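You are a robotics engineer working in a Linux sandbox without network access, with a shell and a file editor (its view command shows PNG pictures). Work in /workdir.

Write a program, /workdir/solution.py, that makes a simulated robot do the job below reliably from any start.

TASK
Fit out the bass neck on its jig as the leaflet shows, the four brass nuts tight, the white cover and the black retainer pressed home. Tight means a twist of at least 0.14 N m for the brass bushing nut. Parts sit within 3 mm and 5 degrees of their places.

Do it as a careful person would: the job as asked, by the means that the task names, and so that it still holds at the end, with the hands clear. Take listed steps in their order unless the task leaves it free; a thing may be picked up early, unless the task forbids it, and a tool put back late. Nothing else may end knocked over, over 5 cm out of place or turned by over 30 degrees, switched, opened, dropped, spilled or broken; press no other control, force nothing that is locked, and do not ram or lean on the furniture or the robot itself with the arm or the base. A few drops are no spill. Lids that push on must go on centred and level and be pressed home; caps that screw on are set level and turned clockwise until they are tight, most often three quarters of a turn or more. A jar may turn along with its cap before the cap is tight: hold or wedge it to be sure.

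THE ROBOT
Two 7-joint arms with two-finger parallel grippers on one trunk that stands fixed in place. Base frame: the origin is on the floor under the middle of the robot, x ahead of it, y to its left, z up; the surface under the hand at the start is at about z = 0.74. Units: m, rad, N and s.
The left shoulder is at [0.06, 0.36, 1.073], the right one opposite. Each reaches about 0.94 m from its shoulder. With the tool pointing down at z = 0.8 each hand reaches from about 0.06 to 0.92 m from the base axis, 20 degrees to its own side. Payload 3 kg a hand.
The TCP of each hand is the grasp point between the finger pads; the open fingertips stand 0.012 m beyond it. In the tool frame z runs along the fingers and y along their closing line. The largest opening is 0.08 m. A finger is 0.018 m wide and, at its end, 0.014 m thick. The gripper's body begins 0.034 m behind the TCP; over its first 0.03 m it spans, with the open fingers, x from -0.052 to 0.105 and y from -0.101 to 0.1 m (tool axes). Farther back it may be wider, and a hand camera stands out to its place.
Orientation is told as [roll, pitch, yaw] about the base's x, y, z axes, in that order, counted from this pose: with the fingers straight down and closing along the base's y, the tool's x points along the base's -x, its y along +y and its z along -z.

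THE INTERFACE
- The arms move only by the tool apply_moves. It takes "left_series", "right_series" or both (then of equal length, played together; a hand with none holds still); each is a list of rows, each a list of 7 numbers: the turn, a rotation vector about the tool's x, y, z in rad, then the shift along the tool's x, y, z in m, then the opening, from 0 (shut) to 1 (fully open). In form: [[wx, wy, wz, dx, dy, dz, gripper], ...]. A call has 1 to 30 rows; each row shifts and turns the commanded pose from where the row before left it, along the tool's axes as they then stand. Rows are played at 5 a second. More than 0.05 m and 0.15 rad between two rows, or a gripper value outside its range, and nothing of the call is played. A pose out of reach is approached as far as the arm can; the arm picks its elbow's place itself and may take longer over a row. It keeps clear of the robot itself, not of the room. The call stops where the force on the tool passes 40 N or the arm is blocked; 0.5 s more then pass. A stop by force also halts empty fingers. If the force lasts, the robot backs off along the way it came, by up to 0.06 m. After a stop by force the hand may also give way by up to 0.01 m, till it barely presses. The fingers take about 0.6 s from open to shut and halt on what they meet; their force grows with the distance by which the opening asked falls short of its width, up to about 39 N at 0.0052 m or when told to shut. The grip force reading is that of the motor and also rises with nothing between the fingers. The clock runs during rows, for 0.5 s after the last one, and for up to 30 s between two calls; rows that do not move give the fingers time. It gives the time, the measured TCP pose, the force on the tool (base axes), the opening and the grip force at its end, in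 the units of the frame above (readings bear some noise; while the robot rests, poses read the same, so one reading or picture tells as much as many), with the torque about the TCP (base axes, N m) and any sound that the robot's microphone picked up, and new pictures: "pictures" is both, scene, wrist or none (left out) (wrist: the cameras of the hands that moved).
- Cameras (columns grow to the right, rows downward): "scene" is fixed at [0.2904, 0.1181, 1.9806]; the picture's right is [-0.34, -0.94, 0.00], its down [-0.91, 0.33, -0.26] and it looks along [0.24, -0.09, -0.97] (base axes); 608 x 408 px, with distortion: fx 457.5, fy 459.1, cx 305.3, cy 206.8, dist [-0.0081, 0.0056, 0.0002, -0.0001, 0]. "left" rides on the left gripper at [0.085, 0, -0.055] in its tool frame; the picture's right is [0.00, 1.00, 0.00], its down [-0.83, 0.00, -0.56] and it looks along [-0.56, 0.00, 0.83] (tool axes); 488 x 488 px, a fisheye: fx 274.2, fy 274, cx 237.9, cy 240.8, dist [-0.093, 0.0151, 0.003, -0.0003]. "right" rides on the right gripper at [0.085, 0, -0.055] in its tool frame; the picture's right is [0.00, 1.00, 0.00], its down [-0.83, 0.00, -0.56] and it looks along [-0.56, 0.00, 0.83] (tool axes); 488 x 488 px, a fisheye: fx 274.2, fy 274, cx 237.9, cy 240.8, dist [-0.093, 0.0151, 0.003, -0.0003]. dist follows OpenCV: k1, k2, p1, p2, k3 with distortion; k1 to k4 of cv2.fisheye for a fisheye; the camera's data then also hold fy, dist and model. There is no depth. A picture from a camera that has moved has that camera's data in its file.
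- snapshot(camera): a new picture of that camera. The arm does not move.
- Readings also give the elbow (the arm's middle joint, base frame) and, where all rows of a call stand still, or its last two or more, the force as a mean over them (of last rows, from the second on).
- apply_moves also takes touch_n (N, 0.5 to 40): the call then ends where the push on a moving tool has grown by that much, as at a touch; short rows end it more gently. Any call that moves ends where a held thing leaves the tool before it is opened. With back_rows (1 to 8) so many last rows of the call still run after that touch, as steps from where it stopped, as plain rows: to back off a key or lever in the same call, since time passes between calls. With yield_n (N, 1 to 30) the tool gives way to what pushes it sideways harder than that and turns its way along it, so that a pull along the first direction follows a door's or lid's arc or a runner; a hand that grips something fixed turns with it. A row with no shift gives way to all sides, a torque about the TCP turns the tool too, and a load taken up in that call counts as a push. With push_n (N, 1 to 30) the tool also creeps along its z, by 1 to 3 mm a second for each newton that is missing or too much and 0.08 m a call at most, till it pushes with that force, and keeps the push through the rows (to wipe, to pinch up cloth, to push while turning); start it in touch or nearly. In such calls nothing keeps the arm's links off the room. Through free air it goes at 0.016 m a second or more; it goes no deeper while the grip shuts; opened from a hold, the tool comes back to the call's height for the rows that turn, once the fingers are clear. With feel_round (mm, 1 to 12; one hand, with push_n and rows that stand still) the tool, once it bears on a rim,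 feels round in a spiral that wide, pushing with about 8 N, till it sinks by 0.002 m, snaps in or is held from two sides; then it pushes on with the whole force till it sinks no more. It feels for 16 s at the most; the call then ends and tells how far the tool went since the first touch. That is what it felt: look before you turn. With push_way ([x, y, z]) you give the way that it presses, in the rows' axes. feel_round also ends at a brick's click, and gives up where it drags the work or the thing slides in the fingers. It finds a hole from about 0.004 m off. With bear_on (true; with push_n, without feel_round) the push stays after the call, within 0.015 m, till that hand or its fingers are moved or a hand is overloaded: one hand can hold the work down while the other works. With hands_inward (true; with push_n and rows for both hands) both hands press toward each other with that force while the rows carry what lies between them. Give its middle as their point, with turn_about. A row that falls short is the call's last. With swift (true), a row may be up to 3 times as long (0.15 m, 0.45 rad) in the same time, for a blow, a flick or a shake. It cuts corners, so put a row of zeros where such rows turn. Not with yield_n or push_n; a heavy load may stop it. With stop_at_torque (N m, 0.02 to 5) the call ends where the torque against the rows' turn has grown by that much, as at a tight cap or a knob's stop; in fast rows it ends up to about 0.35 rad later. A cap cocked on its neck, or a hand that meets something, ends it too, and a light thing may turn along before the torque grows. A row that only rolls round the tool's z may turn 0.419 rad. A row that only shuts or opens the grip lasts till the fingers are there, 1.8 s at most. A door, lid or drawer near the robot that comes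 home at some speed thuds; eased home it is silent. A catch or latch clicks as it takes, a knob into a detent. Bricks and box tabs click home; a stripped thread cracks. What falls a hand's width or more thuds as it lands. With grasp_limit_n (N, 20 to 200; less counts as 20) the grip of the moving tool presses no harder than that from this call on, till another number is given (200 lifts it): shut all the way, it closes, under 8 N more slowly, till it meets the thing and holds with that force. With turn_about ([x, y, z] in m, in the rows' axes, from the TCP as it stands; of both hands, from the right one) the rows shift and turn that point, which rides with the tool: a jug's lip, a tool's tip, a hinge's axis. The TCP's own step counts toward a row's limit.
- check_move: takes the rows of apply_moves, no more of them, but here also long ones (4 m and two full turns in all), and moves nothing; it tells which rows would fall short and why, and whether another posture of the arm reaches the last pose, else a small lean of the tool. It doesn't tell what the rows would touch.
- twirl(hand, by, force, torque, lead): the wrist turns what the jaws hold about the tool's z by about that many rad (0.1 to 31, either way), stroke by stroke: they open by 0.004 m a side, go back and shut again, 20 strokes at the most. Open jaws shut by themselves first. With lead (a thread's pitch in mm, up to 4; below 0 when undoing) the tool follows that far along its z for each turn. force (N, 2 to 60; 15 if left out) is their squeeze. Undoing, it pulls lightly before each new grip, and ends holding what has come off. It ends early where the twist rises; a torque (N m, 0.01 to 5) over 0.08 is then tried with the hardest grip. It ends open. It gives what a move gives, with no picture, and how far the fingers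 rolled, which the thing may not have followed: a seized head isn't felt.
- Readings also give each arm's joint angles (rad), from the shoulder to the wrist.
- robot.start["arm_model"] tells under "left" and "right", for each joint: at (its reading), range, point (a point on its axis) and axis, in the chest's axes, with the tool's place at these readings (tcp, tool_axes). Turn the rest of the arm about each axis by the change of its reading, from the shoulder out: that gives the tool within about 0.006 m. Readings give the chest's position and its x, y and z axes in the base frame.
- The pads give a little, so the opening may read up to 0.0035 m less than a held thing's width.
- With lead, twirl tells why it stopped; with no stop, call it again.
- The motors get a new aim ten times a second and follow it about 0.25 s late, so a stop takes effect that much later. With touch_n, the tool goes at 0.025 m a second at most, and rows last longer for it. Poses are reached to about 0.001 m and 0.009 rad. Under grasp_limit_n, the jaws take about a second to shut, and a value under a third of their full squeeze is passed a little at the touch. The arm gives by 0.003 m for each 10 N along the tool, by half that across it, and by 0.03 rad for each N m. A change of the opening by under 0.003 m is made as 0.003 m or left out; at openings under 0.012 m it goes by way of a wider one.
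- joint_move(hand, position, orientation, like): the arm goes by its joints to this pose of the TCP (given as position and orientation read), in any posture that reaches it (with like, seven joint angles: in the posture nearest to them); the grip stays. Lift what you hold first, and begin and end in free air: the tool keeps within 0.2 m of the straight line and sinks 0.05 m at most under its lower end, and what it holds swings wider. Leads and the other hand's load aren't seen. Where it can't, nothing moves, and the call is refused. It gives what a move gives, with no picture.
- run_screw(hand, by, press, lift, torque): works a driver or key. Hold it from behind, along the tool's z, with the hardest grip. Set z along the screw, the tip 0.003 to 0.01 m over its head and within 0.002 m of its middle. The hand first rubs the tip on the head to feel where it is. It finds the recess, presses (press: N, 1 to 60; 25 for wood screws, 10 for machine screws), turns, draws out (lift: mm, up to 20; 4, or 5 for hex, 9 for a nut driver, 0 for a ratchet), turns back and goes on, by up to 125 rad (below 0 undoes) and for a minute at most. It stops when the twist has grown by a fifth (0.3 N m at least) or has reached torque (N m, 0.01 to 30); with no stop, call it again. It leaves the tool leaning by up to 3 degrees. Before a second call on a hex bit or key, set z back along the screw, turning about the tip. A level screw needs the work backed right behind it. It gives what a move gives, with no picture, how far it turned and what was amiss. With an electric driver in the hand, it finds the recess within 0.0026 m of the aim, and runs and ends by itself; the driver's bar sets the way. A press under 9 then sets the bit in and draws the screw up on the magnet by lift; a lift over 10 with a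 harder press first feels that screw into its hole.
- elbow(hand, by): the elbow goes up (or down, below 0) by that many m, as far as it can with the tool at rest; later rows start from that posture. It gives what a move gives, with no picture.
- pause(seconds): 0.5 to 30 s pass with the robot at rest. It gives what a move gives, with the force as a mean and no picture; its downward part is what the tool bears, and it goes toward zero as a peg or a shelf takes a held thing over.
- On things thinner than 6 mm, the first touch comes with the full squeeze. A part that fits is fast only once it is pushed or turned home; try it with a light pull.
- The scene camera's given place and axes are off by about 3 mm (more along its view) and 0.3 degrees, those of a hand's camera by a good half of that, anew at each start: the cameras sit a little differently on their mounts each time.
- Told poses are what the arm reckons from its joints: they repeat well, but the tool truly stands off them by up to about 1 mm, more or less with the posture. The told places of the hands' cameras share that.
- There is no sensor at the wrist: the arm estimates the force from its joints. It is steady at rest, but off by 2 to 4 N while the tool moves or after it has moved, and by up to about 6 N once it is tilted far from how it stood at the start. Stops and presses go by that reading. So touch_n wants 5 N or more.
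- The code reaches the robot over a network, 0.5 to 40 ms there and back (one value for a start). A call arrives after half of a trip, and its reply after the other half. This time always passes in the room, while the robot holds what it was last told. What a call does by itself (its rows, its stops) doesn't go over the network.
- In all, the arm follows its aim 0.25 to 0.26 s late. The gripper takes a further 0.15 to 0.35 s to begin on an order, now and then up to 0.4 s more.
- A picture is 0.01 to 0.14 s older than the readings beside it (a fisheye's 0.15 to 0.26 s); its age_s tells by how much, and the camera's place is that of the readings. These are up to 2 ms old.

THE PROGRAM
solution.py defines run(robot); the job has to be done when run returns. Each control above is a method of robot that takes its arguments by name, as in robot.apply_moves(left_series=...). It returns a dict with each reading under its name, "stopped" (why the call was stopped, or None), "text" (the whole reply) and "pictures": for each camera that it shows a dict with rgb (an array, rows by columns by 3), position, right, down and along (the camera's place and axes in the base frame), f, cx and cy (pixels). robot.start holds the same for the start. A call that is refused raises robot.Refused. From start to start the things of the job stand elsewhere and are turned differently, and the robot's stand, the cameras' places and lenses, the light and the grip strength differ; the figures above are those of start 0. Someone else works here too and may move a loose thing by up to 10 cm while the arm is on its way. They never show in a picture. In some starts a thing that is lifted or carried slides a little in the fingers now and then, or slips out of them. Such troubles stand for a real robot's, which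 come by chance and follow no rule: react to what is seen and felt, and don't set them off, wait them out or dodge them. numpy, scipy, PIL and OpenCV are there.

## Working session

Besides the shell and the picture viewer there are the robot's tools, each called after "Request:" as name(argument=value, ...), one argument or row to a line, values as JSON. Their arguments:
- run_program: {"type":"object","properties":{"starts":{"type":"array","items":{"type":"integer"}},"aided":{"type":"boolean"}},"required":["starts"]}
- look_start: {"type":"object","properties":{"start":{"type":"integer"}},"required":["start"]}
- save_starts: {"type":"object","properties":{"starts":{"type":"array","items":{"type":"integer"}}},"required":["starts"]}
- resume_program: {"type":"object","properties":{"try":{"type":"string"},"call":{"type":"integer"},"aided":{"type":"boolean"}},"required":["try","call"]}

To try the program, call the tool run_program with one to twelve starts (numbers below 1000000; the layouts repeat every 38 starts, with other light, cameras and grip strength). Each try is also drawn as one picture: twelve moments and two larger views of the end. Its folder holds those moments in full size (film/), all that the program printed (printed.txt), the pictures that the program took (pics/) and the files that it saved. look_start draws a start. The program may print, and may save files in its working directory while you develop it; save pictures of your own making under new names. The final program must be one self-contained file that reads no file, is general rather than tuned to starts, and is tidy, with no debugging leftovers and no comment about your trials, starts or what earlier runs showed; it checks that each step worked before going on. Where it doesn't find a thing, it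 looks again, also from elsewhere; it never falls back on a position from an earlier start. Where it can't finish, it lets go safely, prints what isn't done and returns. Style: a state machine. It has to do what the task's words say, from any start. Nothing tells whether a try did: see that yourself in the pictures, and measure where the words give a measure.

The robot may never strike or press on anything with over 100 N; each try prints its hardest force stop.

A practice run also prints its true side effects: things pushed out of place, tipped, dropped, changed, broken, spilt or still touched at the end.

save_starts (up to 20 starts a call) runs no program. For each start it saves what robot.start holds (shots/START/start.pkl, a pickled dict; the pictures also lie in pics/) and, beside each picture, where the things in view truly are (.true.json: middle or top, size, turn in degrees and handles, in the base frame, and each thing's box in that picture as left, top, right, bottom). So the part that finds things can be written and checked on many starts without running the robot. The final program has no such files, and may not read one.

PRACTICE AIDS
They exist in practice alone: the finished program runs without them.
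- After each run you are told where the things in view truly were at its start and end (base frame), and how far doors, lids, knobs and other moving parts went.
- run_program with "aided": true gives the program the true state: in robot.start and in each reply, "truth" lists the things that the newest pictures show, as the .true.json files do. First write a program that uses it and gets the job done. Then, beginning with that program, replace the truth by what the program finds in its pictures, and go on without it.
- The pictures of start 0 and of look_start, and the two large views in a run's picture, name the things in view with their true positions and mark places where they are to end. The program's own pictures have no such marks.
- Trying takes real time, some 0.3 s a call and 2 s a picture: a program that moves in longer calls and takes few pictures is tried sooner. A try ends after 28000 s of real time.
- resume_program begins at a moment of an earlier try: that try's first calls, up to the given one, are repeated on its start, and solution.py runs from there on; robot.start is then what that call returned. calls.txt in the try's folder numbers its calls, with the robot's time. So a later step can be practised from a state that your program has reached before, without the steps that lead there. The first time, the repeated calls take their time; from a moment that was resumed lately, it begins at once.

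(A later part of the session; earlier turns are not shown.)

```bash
        room = self.watch_neck(spotter)
        self.sight_neck(spotter, [shifted(neck.place, UP * height * MM) for height in (0, -10, 10)])
        for attempt in range(5):
            aside = np.r_[disc(1.6, sides=4)[attempt - 1] * MM * (attempt > 0), 0]
            for above in (46, 28, 26)[2 * (attempt > 0):]:
                hand.go(load.tool_for(shifted(goal, aside), above * MM), 0.05)
                self.sight_neck(spotter, [hand.pose @ load.held])
            hand.go(load.tool_for(shifted(goal, aside), 25 * MM), 0.05)
            hand.go(shifted(hand.aim, -UP * 13 * MM), 0.02)
            self.sight_neck(spotter, [shifted(hand.pose @ load.held, UP * height * MM) for height in (0, 10)])
            if neck.place[2, 3] < goal[2, 3] + 17 * MM:
                break
        else:
            raise Trouble("the neck does not slip over the posts")
        hand.go(shifted(hand.aim, -UP * (neck.place - goal)[2, 3]), 0.02)
        self.let_go()
        self.park(hand)
        views = [spotter.look()] + self.look_at(goal[:3, 3], 0.16, 2)
        place = best_fit(HEAD, [goal, neck.place], views, slack(2, 2, 1, 0.5), 0.4)
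        if place is None or gap(place, goal)[0] > 3 * MM or gap(place, goal)[1] > 0.05:
            raise Trouble("the neck does not lie flat on the machine heads")
        neck.place, seat.part = place, neck

    def upright_at(self, place, yaws, width):
        """The hand and the pose, fingers down and turned by one of the yaws, that serve best at that place."""
        grips = [Grip(pose(axes=pointing(yaw)), width, 0, True) for yaw in yaws]
        room = Room(self.bench.terrain())
        found = [hold._replace(cost=hold.cost + 0.5 * hand.is_parked) for hand in self.rig.hands for hold in holds(hand, grips, [place], room)]
        if not found:
            raise Trouble("neither hand gets there from straight above")
        best = min(found, key=lambda hold: hold.cost)
        return self.use(best.hand), place @ best.grip.tool

    def press_home(self, seat):
        """Presses on the seated part with the shut fingers and makes sure that it is down."""
        top = pose([0, 0, seat.kind.shape.corners[:, 2].max() + 12 * MM])
        self.doubt = seat.part.middle
        hand, tool = self.upright_at(shifted(self.bench.place_of(seat) @ top, UP * 6 * MM), (math.pi / 2, -math.pi / 2), 0)
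        hand.opening = 0
        self.travel(hand, shifted(tool, UP * 10 * MM))
        hand.ease_to(shifted(tool, -UP * 7 * MM))
        for force in (22, 30):
            hand.push_down(force, [hand.row()] * 8)
        proud = hand.pose[2, 3] - (tool[2, 3] - 6 * MM)
        hand.go(shifted(hand.aim, UP * HOVER), 0.1)
        seat.part = self.seen_in(seat, [hand.look()]) or self.seen_in(seat, self.look_at(self.doubt, 0.15, 2))
        if not seat.part or proud > 1.2 * MM:
            raise Trouble(f"the {seat.kind.name} is not home")
        seat.fastened = True

    def run_down(self, seat):
        """Screws the nut down stroke by stroke till it is so tight that it forces the fingers apart."""
        self.doubt = seat.part.middle
        grip = pose([0, 0, 13.5 * MM], pointing())
        nut = pose(seat.part.place[:3, 3], yaw=yaw_of(seat.part.place[:3, :3] * [1, *[np.sign(seat.part.place[2, 2])] * 2]))
        nut[:3, 3] = np.r_[self.post_under(seat), seat.part.middle[2] - 4 * MM]
        hand, tool = self.upright_at(shifted(nut, UP * (grip[2, 3] + 8 * MM)), np.arange(6) * math.pi / 3 + math.pi / 2, NUT_FLATS)
        hand.opening = 27 * MM
        self.travel(hand, shifted(tool, UP * 25 * MM))
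        hand.land(tool, 0.4 * MM)
        if hand.ease_to(shifted(hand.aim, -UP * 8 * MM)) > 2 * MM:
            raise Trouble("the fingers were stopped short of the nut")
        lowest, turned = self.bench.place_of(seat)[2, 3] + grip[2, 3], 0.0
        low, high = self.rig.robot.start["arm_model"][hand.side]["range"][6] + np.array([0.2, -0.2])
        while not seat.fastened and turned < 9 * 2 * math.pi:
            hand.roll(-((hand.read("joint angles")[6] - low) // (math.pi / 3)) * math.pi / 3, 0.41)
            hand.set_opening(0, grasp_limit_n=27)
            if not 16 * MM < hand.width < 23 * MM:
                break
            start = hand.read("joint angles")[6]
            seat.fastened = self.stroke(hand, high, hand.pose[2, 3] - lowest)
            turned += hand.read("joint angles")[6] - start
            hand.set_opening(27 * MM)
        hand.roll((low + high) / 2 - hand.read("joint angles")[6], 0.41, -HOVER, grasp_limit_n=200)
        seat.part = self.seen_in(seat, [hand.look()]) or self.seen_in(seat, self.look_at(self.doubt, 0.15, 2))
        seat.fastened = seat.fastened and bool(seat.part) and seat.part.middle[2] < middle_of(NUTS, self.bench.place_of(seat))[2] + 2.5 * MM
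        if not seat.fastened:
            raise Trouble("a nut is not down tight")

    def post_under(self, seat):
        return (seat.part.middle[:2] + self.bench.place_of(seat)[:2, 3]) / 2

    @staticmethod
    def stroke(hand, end, height):
        """Turns the held nut till the last joint is at the end, following the thread down; tells whether the nut is tight."""
        narrowest, probes = hand.width, 0
        while (angle := end - hand.read("joint angles")[6]) > 0.15:
            if probes:
                hand.roll(0.08, 0.04)
                probes -= 1
            elif not hand.roll(angle, 0.41 if height > 1.5 * MM else 0.2, THREAD * angle / (2 * math.pi) * (height > 0), stop_at_torque=0.17):
                probes = 7
            if narrowest < NUT_FLATS + 0.3 * MM and hand.width > narrowest + 0.6 * MM:
                return True
            narrowest = min(narrowest, hand.width)
        return False
E
cat > src/j_job.py <<'E'


# ---------------------------------------------------------------- the job

State = enum.Enum("State", "SURVEY CLEAR MACHINE_HEADS NECK WASHERS NUTS BONE_NUT RETAINER COVER INSPECT RECOVER DONE STUCK")
KIND_OF = {State.MACHINE_HEADS: HEADS, State.NECK: NECKS, State.WASHERS: WASHERS, State.NUTS: NUTS,
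           State.BONE_NUT: BONES, State.RETAINER: RETAINERS, State.COVER: COVERS}
MOST_ROUNDS, MOST_TROUBLES = 30, 8


class Job:
    """The leaflet's steps as a state machine. A round in a state does one thing and names the next state."""

    def __init__(self, robot):
        self.robot, self.fitter = robot, Fitter(Rig(robot))
        self.state = self.interrupted = State.SURVEY
        self.rounds, self.troubles = collections.Counter(), collections.Counter()

    @property
    def bench(self):
        return self.fitter.bench

    @property
    def planner(self):
        return Planner(self.fitter.rig.hands, self.bench, self.fitter.failed)

    def step(self):
        state = self.state
        handlers = {State.SURVEY: self.survey, State.CLEAR: self.clear, State.INSPECT: self.inspect, State.RECOVER: self.recover}
        if state is not State.RECOVER:
            self.interrupted = state
        self.rounds[self.interrupted] += 1
        try:
            self.state = handlers.get(state, self.fit_next)()
        except (Trouble, self.robot.Refused) as trouble:
            print(f"{state.name}: {trouble}")
            self.troubles[self.interrupted] += 1
            self.state = State.SURVEY if state is State.SURVEY else State.RECOVER
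        if self.rounds[self.interrupted] > MOST_ROUNDS or self.troubles[self.interrupted] > MOST_TROUBLES:
            self.state = State.STUCK

    def survey(self):
        self.fitter.survey(self.troubles[State.SURVEY] % 3)
        return State.CLEAR

    def clear(self):
        """Moves out of the way what the machine heads and the neck would hem in."""
        missing = self.bench.missing()
        if missing:
            self.fitter.search_for(next(iter(missing)))
            return State.CLEAR
        move = self.rounds[State.CLEAR] < 12 and self.planner.clearing_move()
        if not move:
            return State.MACHINE_HEADS
        self.make(move)
        return State.CLEAR

    def fit_next(self):
        """Fastens a seated part of this state's kind, or brings the next one on, or goes on to the next state."""
        kind, fitter = KIND_OF[self.state], self.fitter
        fasten = {NUTS: fitter.run_down, RETAINERS: fitter.press_home, COVERS: fitter.press_home}.get(kind)
        loose_fits = [seat for seat in self.bench.seats if seat.kind is kind and seat.part and not seat.fastened]
        seats, parts = self.bench.open_seats(kind), [self.bench.neck] if kind is NECKS else self.bench.lying(kind)
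        if fasten and loose_fits:
            fasten(loose_fits[0])
        elif not seats:
            return State(self.state.value + 1)
        elif not parts:
            fitter.search_for(kind)
        else:
            fitter.doubt = parts[0].middle
            self.make(self.planner.next_move(parts, seats[0]))
        return self.state

    def make(self, move):
        fitter = self.fitter
        if not move:
            raise Trouble("no grip serves for the part as it lies")
        if isinstance(move, Drag):
            fitter.drag(move)
        elif move.part.kind is NECKS:
            fitter.seat_neck(move.seat, move.pick)
        else:
            fitter.pick_up(move.part, move.pick)
            if move.put.hand is not move.pick.hand:
                fitter.pass_on(move.put.hand, move.put.grip)
            if move.seat:
                fitter.seat_load(move.seat, move.put.place)
            else:
                fitter.set_down(move.put.place)

    def inspect(self):
        """Looks the work over once more, and goes back to the first step whose part is not in its seat."""
        for state, spot in ((State.NUTS, 0), (State.BONE_NUT, COVER_X)):
            pictures = self.fitter.look_at(apply(self.bench.neck.place, [spot * MM, 0, 0]), 0.15, 2)
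            kinds = (NUTS, RETAINERS) if state is State.NUTS else (BONES, COVERS)
            for seat in [seat for seat in self.bench.seats if seat.kind in kinds]:
                if not self.fitter.seen_in(seat, pictures) and not self.fitter.seen_in(seat, self.fitter.look_at(seat.part.middle, 0.15, 2)):
                    self.fitter.doubt, seat.part, seat.fastened = seat.part.middle, None, False
                    self.interrupted = State.NUTS
                    raise Trouble(f"a {seat.kind.name} is out of its seat")
        return State.DONE

    def recover(self):
        """Frees the hands, looks anew at the place of the trouble, and goes back to the step that it broke off."""
        fitter = self.fitter
        self.free_hands()
        if self.interrupted is State.NECK:
            fitter.search_for_neck()
        elif fitter.doubt is not None:
            fitter.search_near(fitter.doubt)
        return self.interrupted

    def free_hands(self):
        fitter = self.fitter
        if fitter.load and fitter.load.is_there():
            fitter.rid_of_load()
        elif fitter.load:
            load, fitter.load = fitter.load, None
            fitter.doubt = load.hand.pose[:3, 3]
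            if load.part in self.bench.loose:
                self.bench.loose.remove(load.part)
        for hand in fitter.rig.hands:
            if hand.aim[2, 3] < 0.9:
                hand.go(shifted(hand.aim, UP * 40 * MM), 0.08)

    def finish(self):
        """Takes the hands clear and tells what is not done."""
        fitter = self.fitter
        try:
            self.free_hands()
            for hand in fitter.rig.hands if self.bench else ():
                fitter.park(hand)
        except (Trouble, self.robot.Refused) as trouble:
            print(f"Clearing the hands: {trouble}")
        if self.state is State.DONE:
            print("The neck is fitted out.")
        else:
            steps = [state.name.lower().replace("_", " ") for state in KIND_OF if state.value >= self.interrupted.value]
            print("Not done:", ", ".join(steps) or "the last inspection")


def run(robot):
    job = Job(robot)
    while job.state not in (State.DONE, State.STUCK):
        job.step()
    job.finish()
E
python3 - <<'E'
p='/workdir/src/h_bench.py'; s=open(p).read()
s=s.replace('''    def __init__(self, hands, bench):
        self.hands, self.bench, self.failed = hands, bench, []
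''','''    def __init__(self, hands, bench, failed=()):
        self.hands, self.bench, self.failed = hands, bench, failed
''')
open(p,'w').write(s)
E
cat > dev/trace.py <<'E'


# ================= dev trace =================
_FITS=[]
_fit=fit
def fit(shape,guess,pictures,*a,**k):
    r=_fit(shape,guess,pictures,*a,**k); _FITS.append((shape,guess,r)); return r
def _now(): return f"[{_ROBOT.n} t={_ROBOT.t:.0f}]"
def _lean(T): return round(math.degrees(math.acos(np.clip(-T[2,2],-1,1))))
def _wrap(cls,name,after):
    f=getattr(cls,name)
    def g(self,*a,**k):
        _FITS.clear()
        try: r=f(self,*a,**k)
        except Trouble as e:
            try: after(self,a,e)
            except Exception: pass
            raise
        try: after(self,a,r)
        except Exception: traceback.print_exc()
        return r
    setattr(cls,name,g)
def _f(i=-1,only=None):
    F=[x for x in _FITS if only is None or x[0] is only]
    if not F: return '-'
    s,g,r=F[i] if i is not None else max(F,key=lambda x:x[2].support); return f"{mmdeg(step_between(g,r.place))} s={r.support:.2f} n={r.count}"
def _tr(part):
    if not _ROBOT.truth: return ''
    t=min(_ROBOT.truth,key=lambda t:np.linalg.norm(np.array(t['centre'])-part.middle)+(t['name'][:2]!={'wa':'he','ne':'ba','re':'ro','co':'tr'}.get(part.kind.name[:2],part.kind.name[:2])))
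    return f" TRUE {t['centre']} {t['yaw']} {t['tilt']}"
_wrap(Handler,'make_sure_of',lambda s,a,r:print(_now(),' sure',a[0].kind.name,_f()))
_wrap(Handler,'grasp',lambda s,a,r:print(_now(),' grasp w',a[0].width,'want',round(a[2].width,4),'miss',None if isinstance(r,Trouble) else ((r.held@a[2].tool)[:3,3]*1e3).round(2).tolist()))
_wrap(Load,'correct',lambda s,a,r:print(_now(),' inhand',_f(0),'| best',_f(None),'WIDE' if s.held is not _FITS[0][2].place else '',s.hand.width))
_wrap(Fitter,'correct_base',lambda s,a,r:print(_now(),' base',_f()))
_wrap(Fitter,'insert',lambda s,a,r:print(_now(),' insert',r,'off',mmdeg(step_between(s.bench.place_of(a[0])@a[1],s.load.hand.pose@s.load.held))))
_wrap(Scout,'seen_in',lambda s,a,r:print(_now(),' seen_in',a[0].kind.name,len(a[1]),bool(r),_f(None),'off',(lambda T:((T@np.r_[a[0].kind.shape.middle,1])[:3]*1e3-a[0].kind.shape.middle*1e3).round(1).tolist())(inverse(s.bench.place_of(a[0]))@max(_FITS,key=lambda x:x[2].support)[2].place),_tr(r) if r else ''))
_wrap(Fitter,'sight_neck',lambda s,a,r:print(_now(),' neck',_f(None),'to goal',mmdeg(step_between(s.bench.place_of(s.bench.seats[4]),s.bench.neck.place))))
_wrap(Fitter,'seat_neck',lambda s,a,r:print(_now(),' neck end',_f(None),'to goal',mmdeg(step_between(s.bench.place_of(s.bench.seats[4]),s.bench.neck.place))))
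_wrap(Scout,'examine',lambda s,a,r:print(_now(),' examine',a[0].kind.name,fmt(a[0].place),'->',[fmt(p.place) for p in s.bench.loose[-1:] if p.kind is a[0].kind and np.linalg.norm(p.middle-a[0].middle)<.03]))
_wrap(Scout,'search_near',lambda s,a,r:print(_now(),' search_near',a[0].round(3),'missing',{k.name:n for k,n in s.bench.missing().items()}))
_find_parts=find_parts
def find_parts(*a):
    t=time.process_time(); r=_find_parts(*a); print(_now(),f' found in {time.process_time()-t:.0f}s',[(x.kind.name[:4],(middle_of(x.kind,x.place)*1e3).round().tolist(),round(x.score,2),round(math.degrees(tilt_of(x.place)))) for x in r]); return r
_push=Hand.push_down
def _push_down(self,force,rows,**k):
    a=self.pose; _push(self,force,rows,**k)
    print(_now(),' push',force,k,'went',((self.pose-a)[:3,3]*1e3).round(2).tolist(),'z',round(self.pose[2,3]*1e3,1),'F',self.read('force'),[l[:90] for l in self.rig.reading['text'].split('\n') if l.startswith(('heard','stopped'))])
Hand.push_down=_push_down
_stroke=Fitter.stroke
def _stroke2(hand,end,height):
    w,j,n=hand.width,hand.read('joint angles')[6],_ROBOT.n; r=_stroke(hand,end,height)
    print(_now(),f"  stroke h={height*1e3:.1f} w {w}->{hand.width} j {j}->{hand.read('joint angles')[6]} calls {_ROBOT.n-n} T={hand.read('torque')[2]} F={hand.read('force')}",r); return r
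Fitter.stroke=staticmethod(_stroke2)
_make=Job.make
def _make2(self,m):
    if isinstance(m,Drag): print(_now(),f"DRAG {m.part.kind.name} {m.hand.side} {m.cost:.1f} lean {_lean(m.tool)} by {(m.shift*1e3).round()}")
    elif m: print(_now(),f"MOVE {m.part.kind.name} {(m.part.middle*1e3).round().tolist()} {'seat' if m.seat else 'spot'} {m.pick.hand.side}>{m.put.hand.side} cost {m.cost:.1f} lean {_lean(m.pick.place@m.pick.grip.tool)},{_lean(m.put.place@m.put.grip.tool)} w{m.pick.grip.width*1e3:.0f} p{m.pick.grip.penalty:.1f}")
    return _make(self,m)
Job.make=_make2
class _Tee:
    def __init__(s,o): s.o=o
    def write(s,t):
        with open('trace.txt','a') as f: f.write(t)
    def flush(s): pass
STOP_AT=None; RESUME=False
def run(robot):
    global _ROBOT
    out=sys.stdout; sys.stdout=_Tee(out); t0=time.time()
    _ROBOT=robot=Proxy(robot); job=None
    try:
        job=(find_state(robot) if robot.start.get('t',0)>1 else None) or Job(robot)
        if robot.start.get('t',0)>1: job.fitter.rig.reading=robot.start
        last=job.state
        while job.state not in (State.DONE,State.STUCK) and job.state.name!=STOP_AT:
            job.step()
            if job.state is not last or job.state is State.NUTS:
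                checkpoint(job,job.fitter.rig,job.state.name); print(_now(),'STATE',job.state.name,f'real {time.time()-t0:.0f}'); last=job.state
        if job.state.name!=STOP_AT: job.finish()
    except Exception: traceback.print_exc(file=sys.stdout); print('CRASH',traceback.format_exc()[-600:],file=out)
    finally: sys.stdout=out
    print(job and job.state, job and {k.name:v for k,v in job.troubles.items() if v}, _now(), f'real {time.time()-t0:.0f}')
E
python3 - <<'E'
p='/workdir/dev/harness.py'; s=open(p).read()
s=s.replace("s._r = robot; s.start = robot.start;","s._r = robot; s.Refused = robot.Refused; s.start = robot.start;")
s=s.replace("('rgb', 'focal', 'centre', 'bend', 'told', 'place', 'tool', 'width')","('rgb', 'focal', 'centre', 'bend', 'told', 'place', 'tool', 'width', 'tint')")
s=s.replace("        if isinstance(o, Proxy): return ('robot', None)\n","        if isinstance(o, Proxy): return ('robot', None)\n        if isinstance(o, State): return ('state', o.name)\n")
s=s.replace("return robot if p[0] == 'robot' else _G[p[1]]","return robot if p[0] == 'robot' else State[p[1]] if p[0] == 'state' else _G[p[1]]")
open(p,'w').write(s)
E
cd /workdir; dev/build.sh trace.py; python3 -c "
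import solution"; python3 -m pyflakes solution.py 2>&1 | head
```

```text
2253 solution.py
python3.13: No module named pyflakes
```

```bash
cd /workdir && wc -l src/*.py dev/*.py && cat src/a_geometry.py src/b_models.py
```

```text
   180 src/a_geometry.py
    42 src/b_models.py
   200 src/c_camera.py
   180 src/d_hand.py
   176 src/e_scene.py
   232 src/f_finder.py
   203 src/g_planner.py
   233 src/h_bench.py
   512 src/i_skills.py
   147 src/j_job.py
    29 dev/crop.py
    10 dev/d.py
    18 dev/e1.py
    47 dev/e2.py
    21 dev/e3.py
    67 dev/harness.py
    84 dev/lib.py
    12 dev/m1.py
    13 dev/m2.py
    49 dev/m3.py
    13 dev/m4.py
    27 dev/m5.py
    22 dev/m6.py
    12 dev/m7.py
    12 dev/m8.py
    13 dev/m9.py
    76 dev/metro.py
    10 dev/mont.py
    47 dev/p1.py
    15 dev/p2.py
    15 dev/t1.py
    13 dev/t2.py
    22 dev/t3.py
    19 dev/t4.py
    24 dev/t5.py
    12 dev/t6.py
    13 dev/tr.py
    81 dev/trace.py
    16 dev/v.py
    84 dev/x0.py
     9 dev/x1.py
    21 dev/x2.py
    32 dev/x3.py
    25 dev/x4.py
    30 dev/x5.py
    57 dev/x6.py
    31 dev/x7.py
    66 dev/xlib.py
  3272 total
import collections
import copy
import enum
import functools
import itertools
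import math

import cv2
import numpy as np
from scipy import ndimage, optimize, spatial
from scipy.spatial.transform import Rotation

MM = 0.001
UP = np.array([0.0, 0.0, 1.0])
FINGERS_DOWN = np.diag([-1.0, 1.0, -1.0])


# ---------------------------------------------------------------- poses (4 x 4 matrices)

def turn(vector):
    return Rotation.from_rotvec(vector).as_matrix()


def turn_vector(matrix):
    return Rotation.from_matrix(matrix[:3, :3]).as_rotvec()


def pose(place=(0, 0, 0), axes=None, yaw=0.0):
    result = np.eye(4)
    result[:3, :3] = turn(UP * yaw) if axes is None else axes
    result[:3, 3] = place
    return result


def inverse(a):
    return pose(-a[:3, :3].T @ a[:3, 3], a[:3, :3].T)


def apply(a, points):
    return np.asarray(points, float) @ a[:3, :3].T + a[:3, 3]


def shifted(a, by):
    return pose(a[:3, 3] + by, a[:3, :3])


def nudged(a, step):
    """The pose shifted by step[:3] and turned about its own origin by step[3:], both in outer axes."""
    return pose(a[:3, 3] + step[:3], turn(step[3:6]) @ a[:3, :3])


def step_between(a, b):
    """The step by which nudged() takes a to b."""
    return np.r_[b[:3, 3] - a[:3, 3], turn_vector(b[:3, :3] @ a[:3, :3].T)]


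def gap(a, b):
    """Distance and angle between two poses."""
    return np.linalg.norm(a[:3, 3] - b[:3, 3]), np.linalg.norm(turn_vector(a[:3, :3].T @ b[:3, :3]))


def yaw_of(a):
    return np.arctan2(a[..., 1, 0] - a[..., 0, 1], a[..., 0, 0] + a[..., 1, 1])


def tilt_of(a):
    return math.acos(np.clip(a[2, 2], -1, 1))


def wrap(angle, period=2 * math.pi):
    return (angle + period / 2) % period - period / 2


def unit(vector):
    return vector / (np.linalg.norm(vector, axis=-1, keepdims=True) + 1e-12)


def turn_onto(a, b):
    """The least turn that takes the direction a to the direction b."""
    axis = np.cross(a, b)
    if np.linalg.norm(axis) < 1e-6:
        axis = 1e-9 * unit(np.cross(a, [0.0, 1.0, 0.0] if abs(a[1]) < 0.9 else [1.0, 0.0, 0.0]))
    return turn(axis / np.linalg.norm(axis) * math.atan2(np.linalg.norm(axis), a @ b))


def pointing(yaw=0.0, pitch=0.0):
    """Tool axes with the fingers down, leant by pitch about their closing line and turned by yaw."""
    return turn(UP * yaw) @ turn([0, pitch, 0]) @ FINGERS_DOWN


# ---------------------------------------------------------------- shapes (drawn in mm, kept in m)

def box(length, width, x=0.0, y=0.0):
    return np.array([[-1, -1], [1, -1], [1, 1], [-1, 1]]) * [length / 2, width / 2] + [x, y]


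def disc(diameter, x=0.0, y=0.0, sides=24):
    angles = (np.arange(sides) + 0.5) * 2 * math.pi / sides
    return np.c_[np.cos(angles), np.sin(angles)] * diameter / 2 + [x, y]


def mirrored(half):
    """A counter-clockwise outline from its half with y > 0, given with falling x."""
    half = np.array(half, float)
    return np.vstack([half, half[::-1] * [1, -1]])


class Shape:
    """A rigid thing made of upright prisms (outline, bottom, top), less the pits sunk into it."""

    def __init__(self, solids, pits=(), cell=0.2, spacing=1.5, creases=True):
        self.cell = cell * MM
        prisms = [(np.asarray(o, float) * MM, a * MM, b * MM, sign)
                  for group, sign in ((solids, 1), (pits, -1)) for o, a, b in group]
        self._paint(prisms)
        self._trace(prisms, spacing * MM)
        self.sharp = creases & ((self.face_a * self.face_b).sum(1) < 0.7)
        self.solids = [np.vstack([np.c_[o, np.full(len(o), z)] for z in (a, b)]) for o, a, b, sign in prisms if sign > 0]
        self.corners = np.vstack(self.solids)
        self.middle = (self.corners.min(0) + self.corners.max(0)) / 2
        self.radius = np.linalg.norm(self.corners - self.middle, axis=1).max()

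    def _paint(self, prisms):
        """Maps of the lowest and highest material over each cell, a little smaller than the thing."""
        flat = np.vstack([p[0] for p in prisms])
        self.origin = flat.min(0) - 3 * self.cell
        size = np.ceil((flat.max(0) - self.origin) / self.cell).astype(int) + 4
        self.low, self.high = np.full(size, np.inf), np.full(size, -np.inf)
        for outline, bottom, top, sign in prisms:
            mask = np.zeros(size, np.uint8)
            cv2.fillPoly(mask, [np.round((outline - self.origin)[:, ::-1] / self.cell * 16).astype(np.int32)], 1, shift=4)
            inside = (cv2.erode if sign > 0 else cv2.dilate)(mask, np.ones((3, 3), np.uint8)) > 0
            if sign > 0:
                self.low[inside] = np.minimum(self.low[inside], bottom)
                self.high[inside] = np.maximum(self.high[inside], top)
            else:
                self.high[inside] = np.minimum(self.high[inside], bottom)

    def _trace(self, prisms, spacing):
        """Points along every edge, each with its direction and the normals of the two faces that meet there."""
        rows = []
        for index, (outline, bottom, top, sign) in enumerate(prisms):
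            sides = np.c_[np.roll(outline, -1, 0) - outline, np.zeros(len(outline))]
            normals = sign * np.cross(unit(sides), UP)
            for k, (corner, side, normal) in enumerate(zip(outline, sides, normals)):
                count = max(1, int(np.linalg.norm(side) / spacing + 0.137))
                for share in (np.arange(count) + 0.5) / count:
                    place = np.r_[corner, 0] + share * side
                    rows.append((place + UP * top, unit(side), normal, UP, index))
                    rows.append((place + UP * bottom, unit(side), normal, -sign * UP, index))
                count = int((top - bottom) / spacing + 0.137) if sign > 0 else 0
                for share in (np.arange(count) + 0.5) / count:
                    rows.append((np.r_[corner, bottom + share * (top - bottom)], UP, normal, normals[k - 1], index))
        self.points, self.ways, self.face_a, self.face_b, self.owner = (np.array(c) for c in zip(*rows))

    def holds(self, points):
        """Which of these points (own frame) lie in the material."""
        index = np.rint((points[..., :2] - self.origin) / self.cell).astype(int)
        i, j = np.clip(index[..., 0], 0, self.low.shape[0] - 1), np.clip(index[..., 1], 0, self.low.shape[1] - 1)
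        return (points[..., 2] > self.low[i, j] + 0.1 * MM) & (points[..., 2] < self.high[i, j] - 0.1 * MM)

    def filling(self, count):
        """Points spread evenly through the material."""
        points = np.random.default_rng(0).uniform(self.corners.min(0), self.corners.max(0), (40 * count, 3))
        return points[self.holds(points)][:count]

    def hides(self, points, eye):
        """Which of these points the thing hides from the eye (all in its own frame)."""
        ways = unit(eye - points)
        entry = np.maximum(((self.middle - points) * ways).sum(1) - self.radius, 0)
        steps = np.r_[np.arange(0.5, 6, 0.5), np.arange(6, 30, 1.0), np.arange(30, 80, 2.0)] * MM
        steps = steps[steps < 2 * self.radius]
        return self.holds(points[:, None] + ways[:, None] * (entry[:, None] + steps)[..., None]).any(1)

    def seen_from(self, eye):
        """Indices of the edge points that show from the eye (own frame)."""
        sight = eye - self.points
        front_a, front_b = (sight * self.face_a).sum(1) > 0, (sight * self.face_b).sum(1) > 0
        index = np.nonzero((front_a != front_b) | (front_a & front_b & self.sharp))[0]
        return index[~self.hides(self.points[index], eye)]


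# ---------------------------------------------------------------- the kit

TABLE = 0.740
PLATE_TOP = TABLE + 35.5 * MM
POCKET_FLOOR = TABLE + 30 * MM
HEAD_TOP = TABLE + 58 * MM
BOARD_TOP = TABLE + 8 * MM
POSTS = [(32.5, 24), (32.5, -24), (-32.5, 24), (-32.5, -24)]

# Jig and neck: the origin lies between the four posts, on the top face; x points to the headstock's tip.
PLATE = Shape([(box(115, 90), -5.5, 0)], [(box(28.6, 25.6, x, y), -5.5, 0) for x, y in POSTS], cell=0.3, spacing=3)
HEADSTOCK = mirrored([(76, 0.1), (78.4, 4.5), (80, 11), (80, 19.4), (77.3, 27.7), (71.3, 35.5), (63.7, 40), (53, 42.2),
                      (-50, 42.5), (-57.6, 42.1), (-65.2, 40), (-72.8, 36.2), (-80.3, 31.5), (-87.9, 25.8),
                      (-94, 22.1), (-101.6, 20.8), (-106.9, 20.6)])
SLOT_X, SLOT_FLOOR, COVER_X = -115.1, 5.2, -76.9
HEAD = Shape([(HEADSTOCK, -14, 0), (box(4.7, 40.4, SLOT_X + 5.3), 0, 10.7),
              (mirrored([(-107.5, 20.2), (-200, 21.9)]), 2, SLOT_FLOOR), (mirrored([(SLOT_X - 3, 20.3), (-200, 21.9)]), 2, 10.7)],
             [(disc(14.8, x, y), -14, 0) for x, y in POSTS] + [(disc(5.7, sides=12), -8, 0), (disc(7.4, COVER_X, sides=12), -0.5, 0)]
             + [(disc(3.7, COVER_X + x, sides=8), -8, 0) for x in (-11.1, 11.1)], cell=0.3, spacing=2)
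NECK = Shape([(HEADSTOCK, -14, 0), (mirrored([(-107.5, 20.2), (-150, 21)]), -14, 10.7),
              (mirrored([(-150, 21), (-667, 30.5)]), -14, 12)], cell=1, spacing=6)
JIG_BASE = Shape([(box(700, 120, -272.5), -35.5, -18)], cell=2, spacing=50)
CRADLE = Shape([(box(32, 86, -590), -18, 30)], cell=2, spacing=50)

# The parts board: the origin lies in the middle of its top face. The leaflet's lies at the right end of its foot.
BOARD = Shape([(box(219.7, 169.6), -8, 0), (box(30, 30, -70, 52), 0, 11.5), (box(36, 11, 0, 52), 0, 8)]
              + [(box(4.5, 24, x, 52), 0, 5) for x in (65.5, 75.5)] + [(box(9, 29, x, -55), 0, 8) for x in (-78, -26, 26, 78)],
              cell=0.5, spacing=4)
LEAFLET = Shape([(box(440, 200 - 0.4 * z, -215, 100 + 0.2 * z), 0, z + 10) for z in range(0, 290, 10)], cell=10, spacing=500)

# Loose parts: the origin lies on the main axis, at the bottom.
MACHINE_HEAD = Shape([(box(20, 22), 0, 1.2), (box(23.6, 26), 1.2, 14.1), (disc(13.7), 14.1, 36), (disc(8.9), 36, 53.4),
                      (box(22, 4.2, 22.5), 9.6, 11.6), (mirrored([(57.8, 10.4), (52, 13.8), (46.1, 14.3), (33.5, 5.1)]), 10, 11.6)],
                     creases=False)
WASHER = Shape([(disc(22.6, sides=36), 0, 1.5)], [(disc(14.7), 0, 1.5)])
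NUT = Shape([(disc(19 / math.cos(math.pi / 6), sides=6), 0, 8)], [(disc(14), 0, 8)], spacing=1.2)
BONE = Shape([(box(40, 5), 0, 11.2)], spacing=1.2)
COVER = Shape([(mirrored([(20.2, 2.6), (18.7, 4.5), (2.3, 9.05), (-17.8, 10.8), (-19.9, 8.7)]), 6.7, 9.8)]
              + [(disc(3.2, x, sides=8), 0, 6.7) for x in (-11, 11)], spacing=1.2)
RETAINER = Shape([(disc(4.9, sides=16), 0, 8.6), (disc(9), 8.6, 14.6), (disc(18.8, sides=32), 14.6, 19.5)], spacing=1.2)
```

```bash
cd /workdir && cat src/c_camera.py
```

```text
# ---------------------------------------------------------------- pictures

CAMERA_SEAT = pose([0.085, 0, -0.055], np.c_[[0, 1, 0], unit(np.array([-0.125, 0, -0.085])), unit(np.array([-0.085, 0, 0.125]))])


def finger_boxes(width):
    """The pads and the upper fingers as (low, high) corners in the tool's frame."""
    half = width / 2 / MM
    one = np.array([((-9, half, -8), (9, half + 14, 12)), ((-10, half + 5, -16), (10, half + 20, -8)),
                    ((-10.5, half + 8, -34), (10.5, half + 27, -16))])
    return np.vstack([one, np.sort(one * [1, -1, 1], 1)]) * MM


# The palm, the box on its back, the camera and the wrist.
BODY_BOXES = np.array([((-19, -102, -105), (19, 102, -34)), ((-52, -17, -81), (-19, 17, -45)),
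                       ((72, -14, -85), (107, 14, -50)), ((-48, -48, -210), (48, 48, -100))]) * MM


class Picture:
    """A picture of a hand's camera, with the camera's and the tool's place when it was taken."""

    def __init__(self, shot, width, mount, tint):
        self.rgb, self.tint = shot["rgb"].astype(np.float32), tint
        self.focal, self.centre = np.array([shot["f"], shot["fy"]]), np.array([shot["cx"], shot["cy"]])
        self.bend = np.array(shot["dist"], float)
        axes = Rotation.from_matrix(np.c_[shot["right"], shot["down"], shot["along"]]).as_matrix()
        self.told = pose(shot["position"], axes)
        self.place, self.tool, self.width = self.told @ mount, self.told @ inverse(CAMERA_SEAT), width

    @property
    def eye(self):
        return self.place[:3, 3]

    def tones(self):
        """Lightness, warmth and greenness of each pixel, as logarithms, with the table's grey at zero."""
        levels = np.log((cv2.GaussianBlur(self.rgb, (0, 0), 0.7) + 10) / self.tint).astype(np.float32)
        return cv2.transform(levels, np.array([[1 / 3, 1 / 3, 1 / 3], [1, 0, -1], [-0.5, 1, -0.5]]))

    def edge_maps(self):
        """For eight directions of the normal, how clear an edge lies near each pixel."""
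        smooth = cv2.GaussianBlur(self.rgb, (0, 0), 0.8)
        across, down = (cv2.Sobel(smooth, cv2.CV_32F, k, 1 - k) / 8 for k in (1, 0))
        uu, vv, uv = (across ** 2).sum(2), (down ** 2).sum(2), (across * down).sum(2)
        angle, power = 0.5 * np.arctan2(2 * uv, uu - vv), np.hypot(uu - vv, 2 * uv)
        clear = power / (power + (2 + 0.04 * smooth.mean(2)) ** 2)
        clear *= power / (cv2.dilate(power, np.ones((3, 3), np.uint8)) + 1e-6)
        maps = [cv2.dilate(clear * np.cos(angle - k * math.pi / 8) ** 6, np.ones((3, 3), np.uint8)) for k in range(8)]
        return np.array([cv2.GaussianBlur(one, (0, 0), 0.9) for one in maps])

    def from_tool(self):
        """The same picture with all places given in the tool's frame."""
        other = copy.copy(self)
        other.place, other.tool = inverse(self.tool) @ self.place, np.eye(4)
        return other

    def project(self, points):
        local = (points - self.eye) @ self.place[:3, :3]
        radius = np.hypot(local[..., 0], local[..., 1]) + 1e-12
        angle = np.arctan2(radius, local[..., 2])
        bent = angle * np.polyval(np.r_[self.bend[::-1], 1], np.minimum(angle, 1.3) ** 2)
        return local[..., :2] * (bent / radius)[..., None] * self.focal + self.centre

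    def rays(self, pixels):
        flat = (np.asarray(pixels, float) - self.centre) / self.focal
        bent = np.linalg.norm(flat, axis=-1, keepdims=True) + 1e-12
        angles = np.linspace(0, 1.5, 600)
        angle = np.interp(bent, angles * np.polyval(np.r_[self.bend[::-1], 1], np.minimum(angles, 1.3) ** 2), angles)
        return np.concatenate([flat / bent * np.sin(angle), np.cos(angle)], -1) @ self.place[:3, :3].T

    def on_level(self, pixels, height):
        rays = self.rays(pixels)
        return self.eye + rays * (height - self.eye[2]) / np.minimum(rays[..., 2:], -1e-3)

    def sample(self, pixels, image=None, how=cv2.INTER_LINEAR):
        pixels = np.asarray(pixels, np.float32)
        count = pixels.size // 2
        table = np.resize(pixels, (-(-count // 1024), 1024, 2))
        image = self.rgb if image is None else image
        values = cv2.remap(image, table, None, how, borderMode=cv2.BORDER_REPLICATE)
        return values.reshape((-1,) + image.shape[2:])[:count].reshape(pixels.shape[:-1] + image.shape[2:])

    def shows(self, points, pixels=None):
        """Which points lie in the picture and are not hidden by the hand."""
        pixels = self.project(points) if pixels is None else pixels
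        size = np.array(self.rgb.shape[1::-1])
        seen = (pixels > 5).all(-1) & (pixels < size - 6).all(-1) & (np.linalg.norm(pixels - self.centre, axis=-1) < 265)
        back = inverse(self.tool)
        eye = apply(back, self.eye)
        rate = 1 / (apply(back, points) - eye + 1e-12)
        for low, high in [*finger_boxes(self.width), BODY_BOXES[0]]:
            a, b = (low - 1.2 * MM - eye) * rate, (high + 1.2 * MM - eye) * rate
            enter, leave = np.minimum(a, b).max(-1), np.maximum(a, b).min(-1)
            seen &= ~((enter < leave) & (enter < 1) & (leave > 0))
        return seen


# ---------------------------------------------------------------- fitting a shape's edges to pictures

def visible_edges(shape, place, picture, terrain=None):
    """Edge points of the placed shape that show: their indices, pixels and normals in the picture."""
    index = shape.seen_from(apply(inverse(place), picture.eye))
    points = apply(place, shape.points[index])
    pixels = picture.project(points)
    seen = picture.shows(points, pixels)
    if terrain:
        seen &= ~terrain.hides(points, picture.eye)
    index, pixels = index[seen], pixels[seen]
    along = unit(picture.project(apply(place, shape.points[index] + 0.1 * MM * shape.ways[index])) - pixels)
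    return index, pixels, along[:, ::-1] * [1, -1]


def nearest_edges(picture, pixels, normals, reach):
    """How far along each normal the best edge lies (pixels), and how clear it is (0 to 1)."""
    steps = np.arange(-reach - 1, reach + 1.01, 0.5)
    lanes = np.array([-1, 0, 1])[:, None] * (normals[:, ::-1] * [1, -1])[:, None, None]
    spots = pixels[:, None, None] + steps[:, None, None] * normals[:, None, None] + lanes
    colours = picture.sample(spots, how=cv2.INTER_CUBIC).mean(2)
    slope = np.linalg.norm(colours[:, 2:] - colours[:, :-2], axis=2)
    peak = np.zeros(slope.shape, bool)
    peak[:, 1:-1] = (slope[:, 1:-1] >= slope[:, 2:]) & (slope[:, 1:-1] >= slope[:, :-2])
    floor = 2.5 + 0.04 * colours.mean((1, 2))
    worth = peak * np.sqrt(slope) * np.exp(-(steps[1:-1] / reach) ** 2)
    row, best = np.arange(len(pixels)), np.clip(worth.argmax(1), 1, len(steps) - 4)
    before, top, after = (slope[row, best + k] for k in (-1, 0, 1))
    offset = steps[best + 1] + 0.25 * np.clip((before - after) / np.minimum(before - 2 * top + after, -1e-6), -2, 2)
    return offset, peak[row, best] * top ** 2 / (top ** 2 + floor ** 2)


Fit = collections.namedtuple("Fit", "place support count firmness")


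def fit(shape, guess, pictures, slack, reaches=(5, 3, 2, 1.5), terrain=None):
    """Moves the shape from the guess till its edges lie on those of the pictures.

    slack tells how far each of the six parts of a step may plausibly go. The result's support is the share of
    the visible edges that were found, its firmness the information that the pictures give about the step.
    """
    place, prior = guess, np.diag(1 / np.maximum(slack, 1e-6) ** 2)
    support, count, firmness = 0.0, 0, np.zeros((6, 6))
    for reach in reaches:
        found = []
        for picture in pictures:
            index, pixels, normals = visible_edges(shape, place, picture, terrain)
            if len(index):
                offset, clear = nearest_edges(picture, pixels, normals, reach)
                points = apply(place, shape.points[index])
                pull = np.stack([((picture.project(points + 1e-5 * axis) - pixels) * normals).sum(1) / 1e-5
                                 for axis in np.eye(3)], 1)
                found.append((np.c_[pull, np.cross(points - place[:3, 3], pull)], offset, clear))
        if not found:
            return Fit(place, 0.0, 0, firmness)
        rates, offset, clear = (np.concatenate(part) for part in zip(*found))
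        drift, step = step_between(guess, place), np.zeros(6)
        for width in (reach, 0.5 * reach, 0.3 * reach, 0.3 * reach):
            weight = clear / (1 + ((offset - rates @ step) / width) ** 2)
            firmness = rates.T @ (weight[:, None] * rates)
            step = np.linalg.solve(firmness + prior, rates.T @ (weight * offset) - prior @ drift)
        place = nudged(place, step)
        support, count = float(np.mean(clear * np.exp(-((offset - rates @ step) / 0.9) ** 2))), len(offset)
    return Fit(place, support, count, firmness)


def slack(flat=0.0, height=0.0, lean=0.0, spin=0.0):
    """Plausible errors, in mm and degrees, as the six parts of a step."""
    return np.r_[np.array([flat, flat, height]) * MM, np.radians([lean, lean, spin])]


def calibrate(pictures, plate):
    """The plate's pose and the camera's true seat on its mount, from one hand's pictures of the plate; or None."""
    posture, guess, x = np.diag(slack(0.4, 0.4, 0.08, 0.08) ** 2), plate, np.zeros(9)

    def unpack(x):
        return nudged(guess, np.r_[x[:2], 0, 0, 0, x[2]]), nudged(np.eye(4), x[3:])

    def misfit(x, sightings):
        plate, mount = unpack(x)
        parts = [root @ step_between(plate, told @ mount @ relative) for told, relative, root in sightings]
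        return np.concatenate(parts + [x[3:] / slack(2.5, 2.5, 0.2, 0.2)])

    for widest in (10, 5, 3):
        sightings = []
        for picture in pictures:
            fits = [fit(PLATE, shifted(plate, UP * height), [picture], slack(4, 3, 0.1, 1.5), np.geomspace(widest, 1.5, 5))
                    for height in (0, -2.5 * MM)]
            seen = max(fits, key=lambda one: one.support)
            if seen.support > 0.4 and seen.count > 60:
                firmness = seen.firmness @ np.linalg.inv(np.eye(6) + posture @ seen.firmness)
                root = np.linalg.cholesky((firmness + firmness.T) / 2 + 1e-6 * np.eye(6)).T
                sightings.append((picture.told, inverse(picture.place) @ seen.place, root))
        if len(sightings) < 3:
            return None
        x = optimize.least_squares(misfit, x, x_scale=MM, loss="soft_l1", args=(sightings,)).x
        plate, mount = unpack(x)
        for picture in pictures:
            picture.place = picture.told @ mount
    return plate, mount
```

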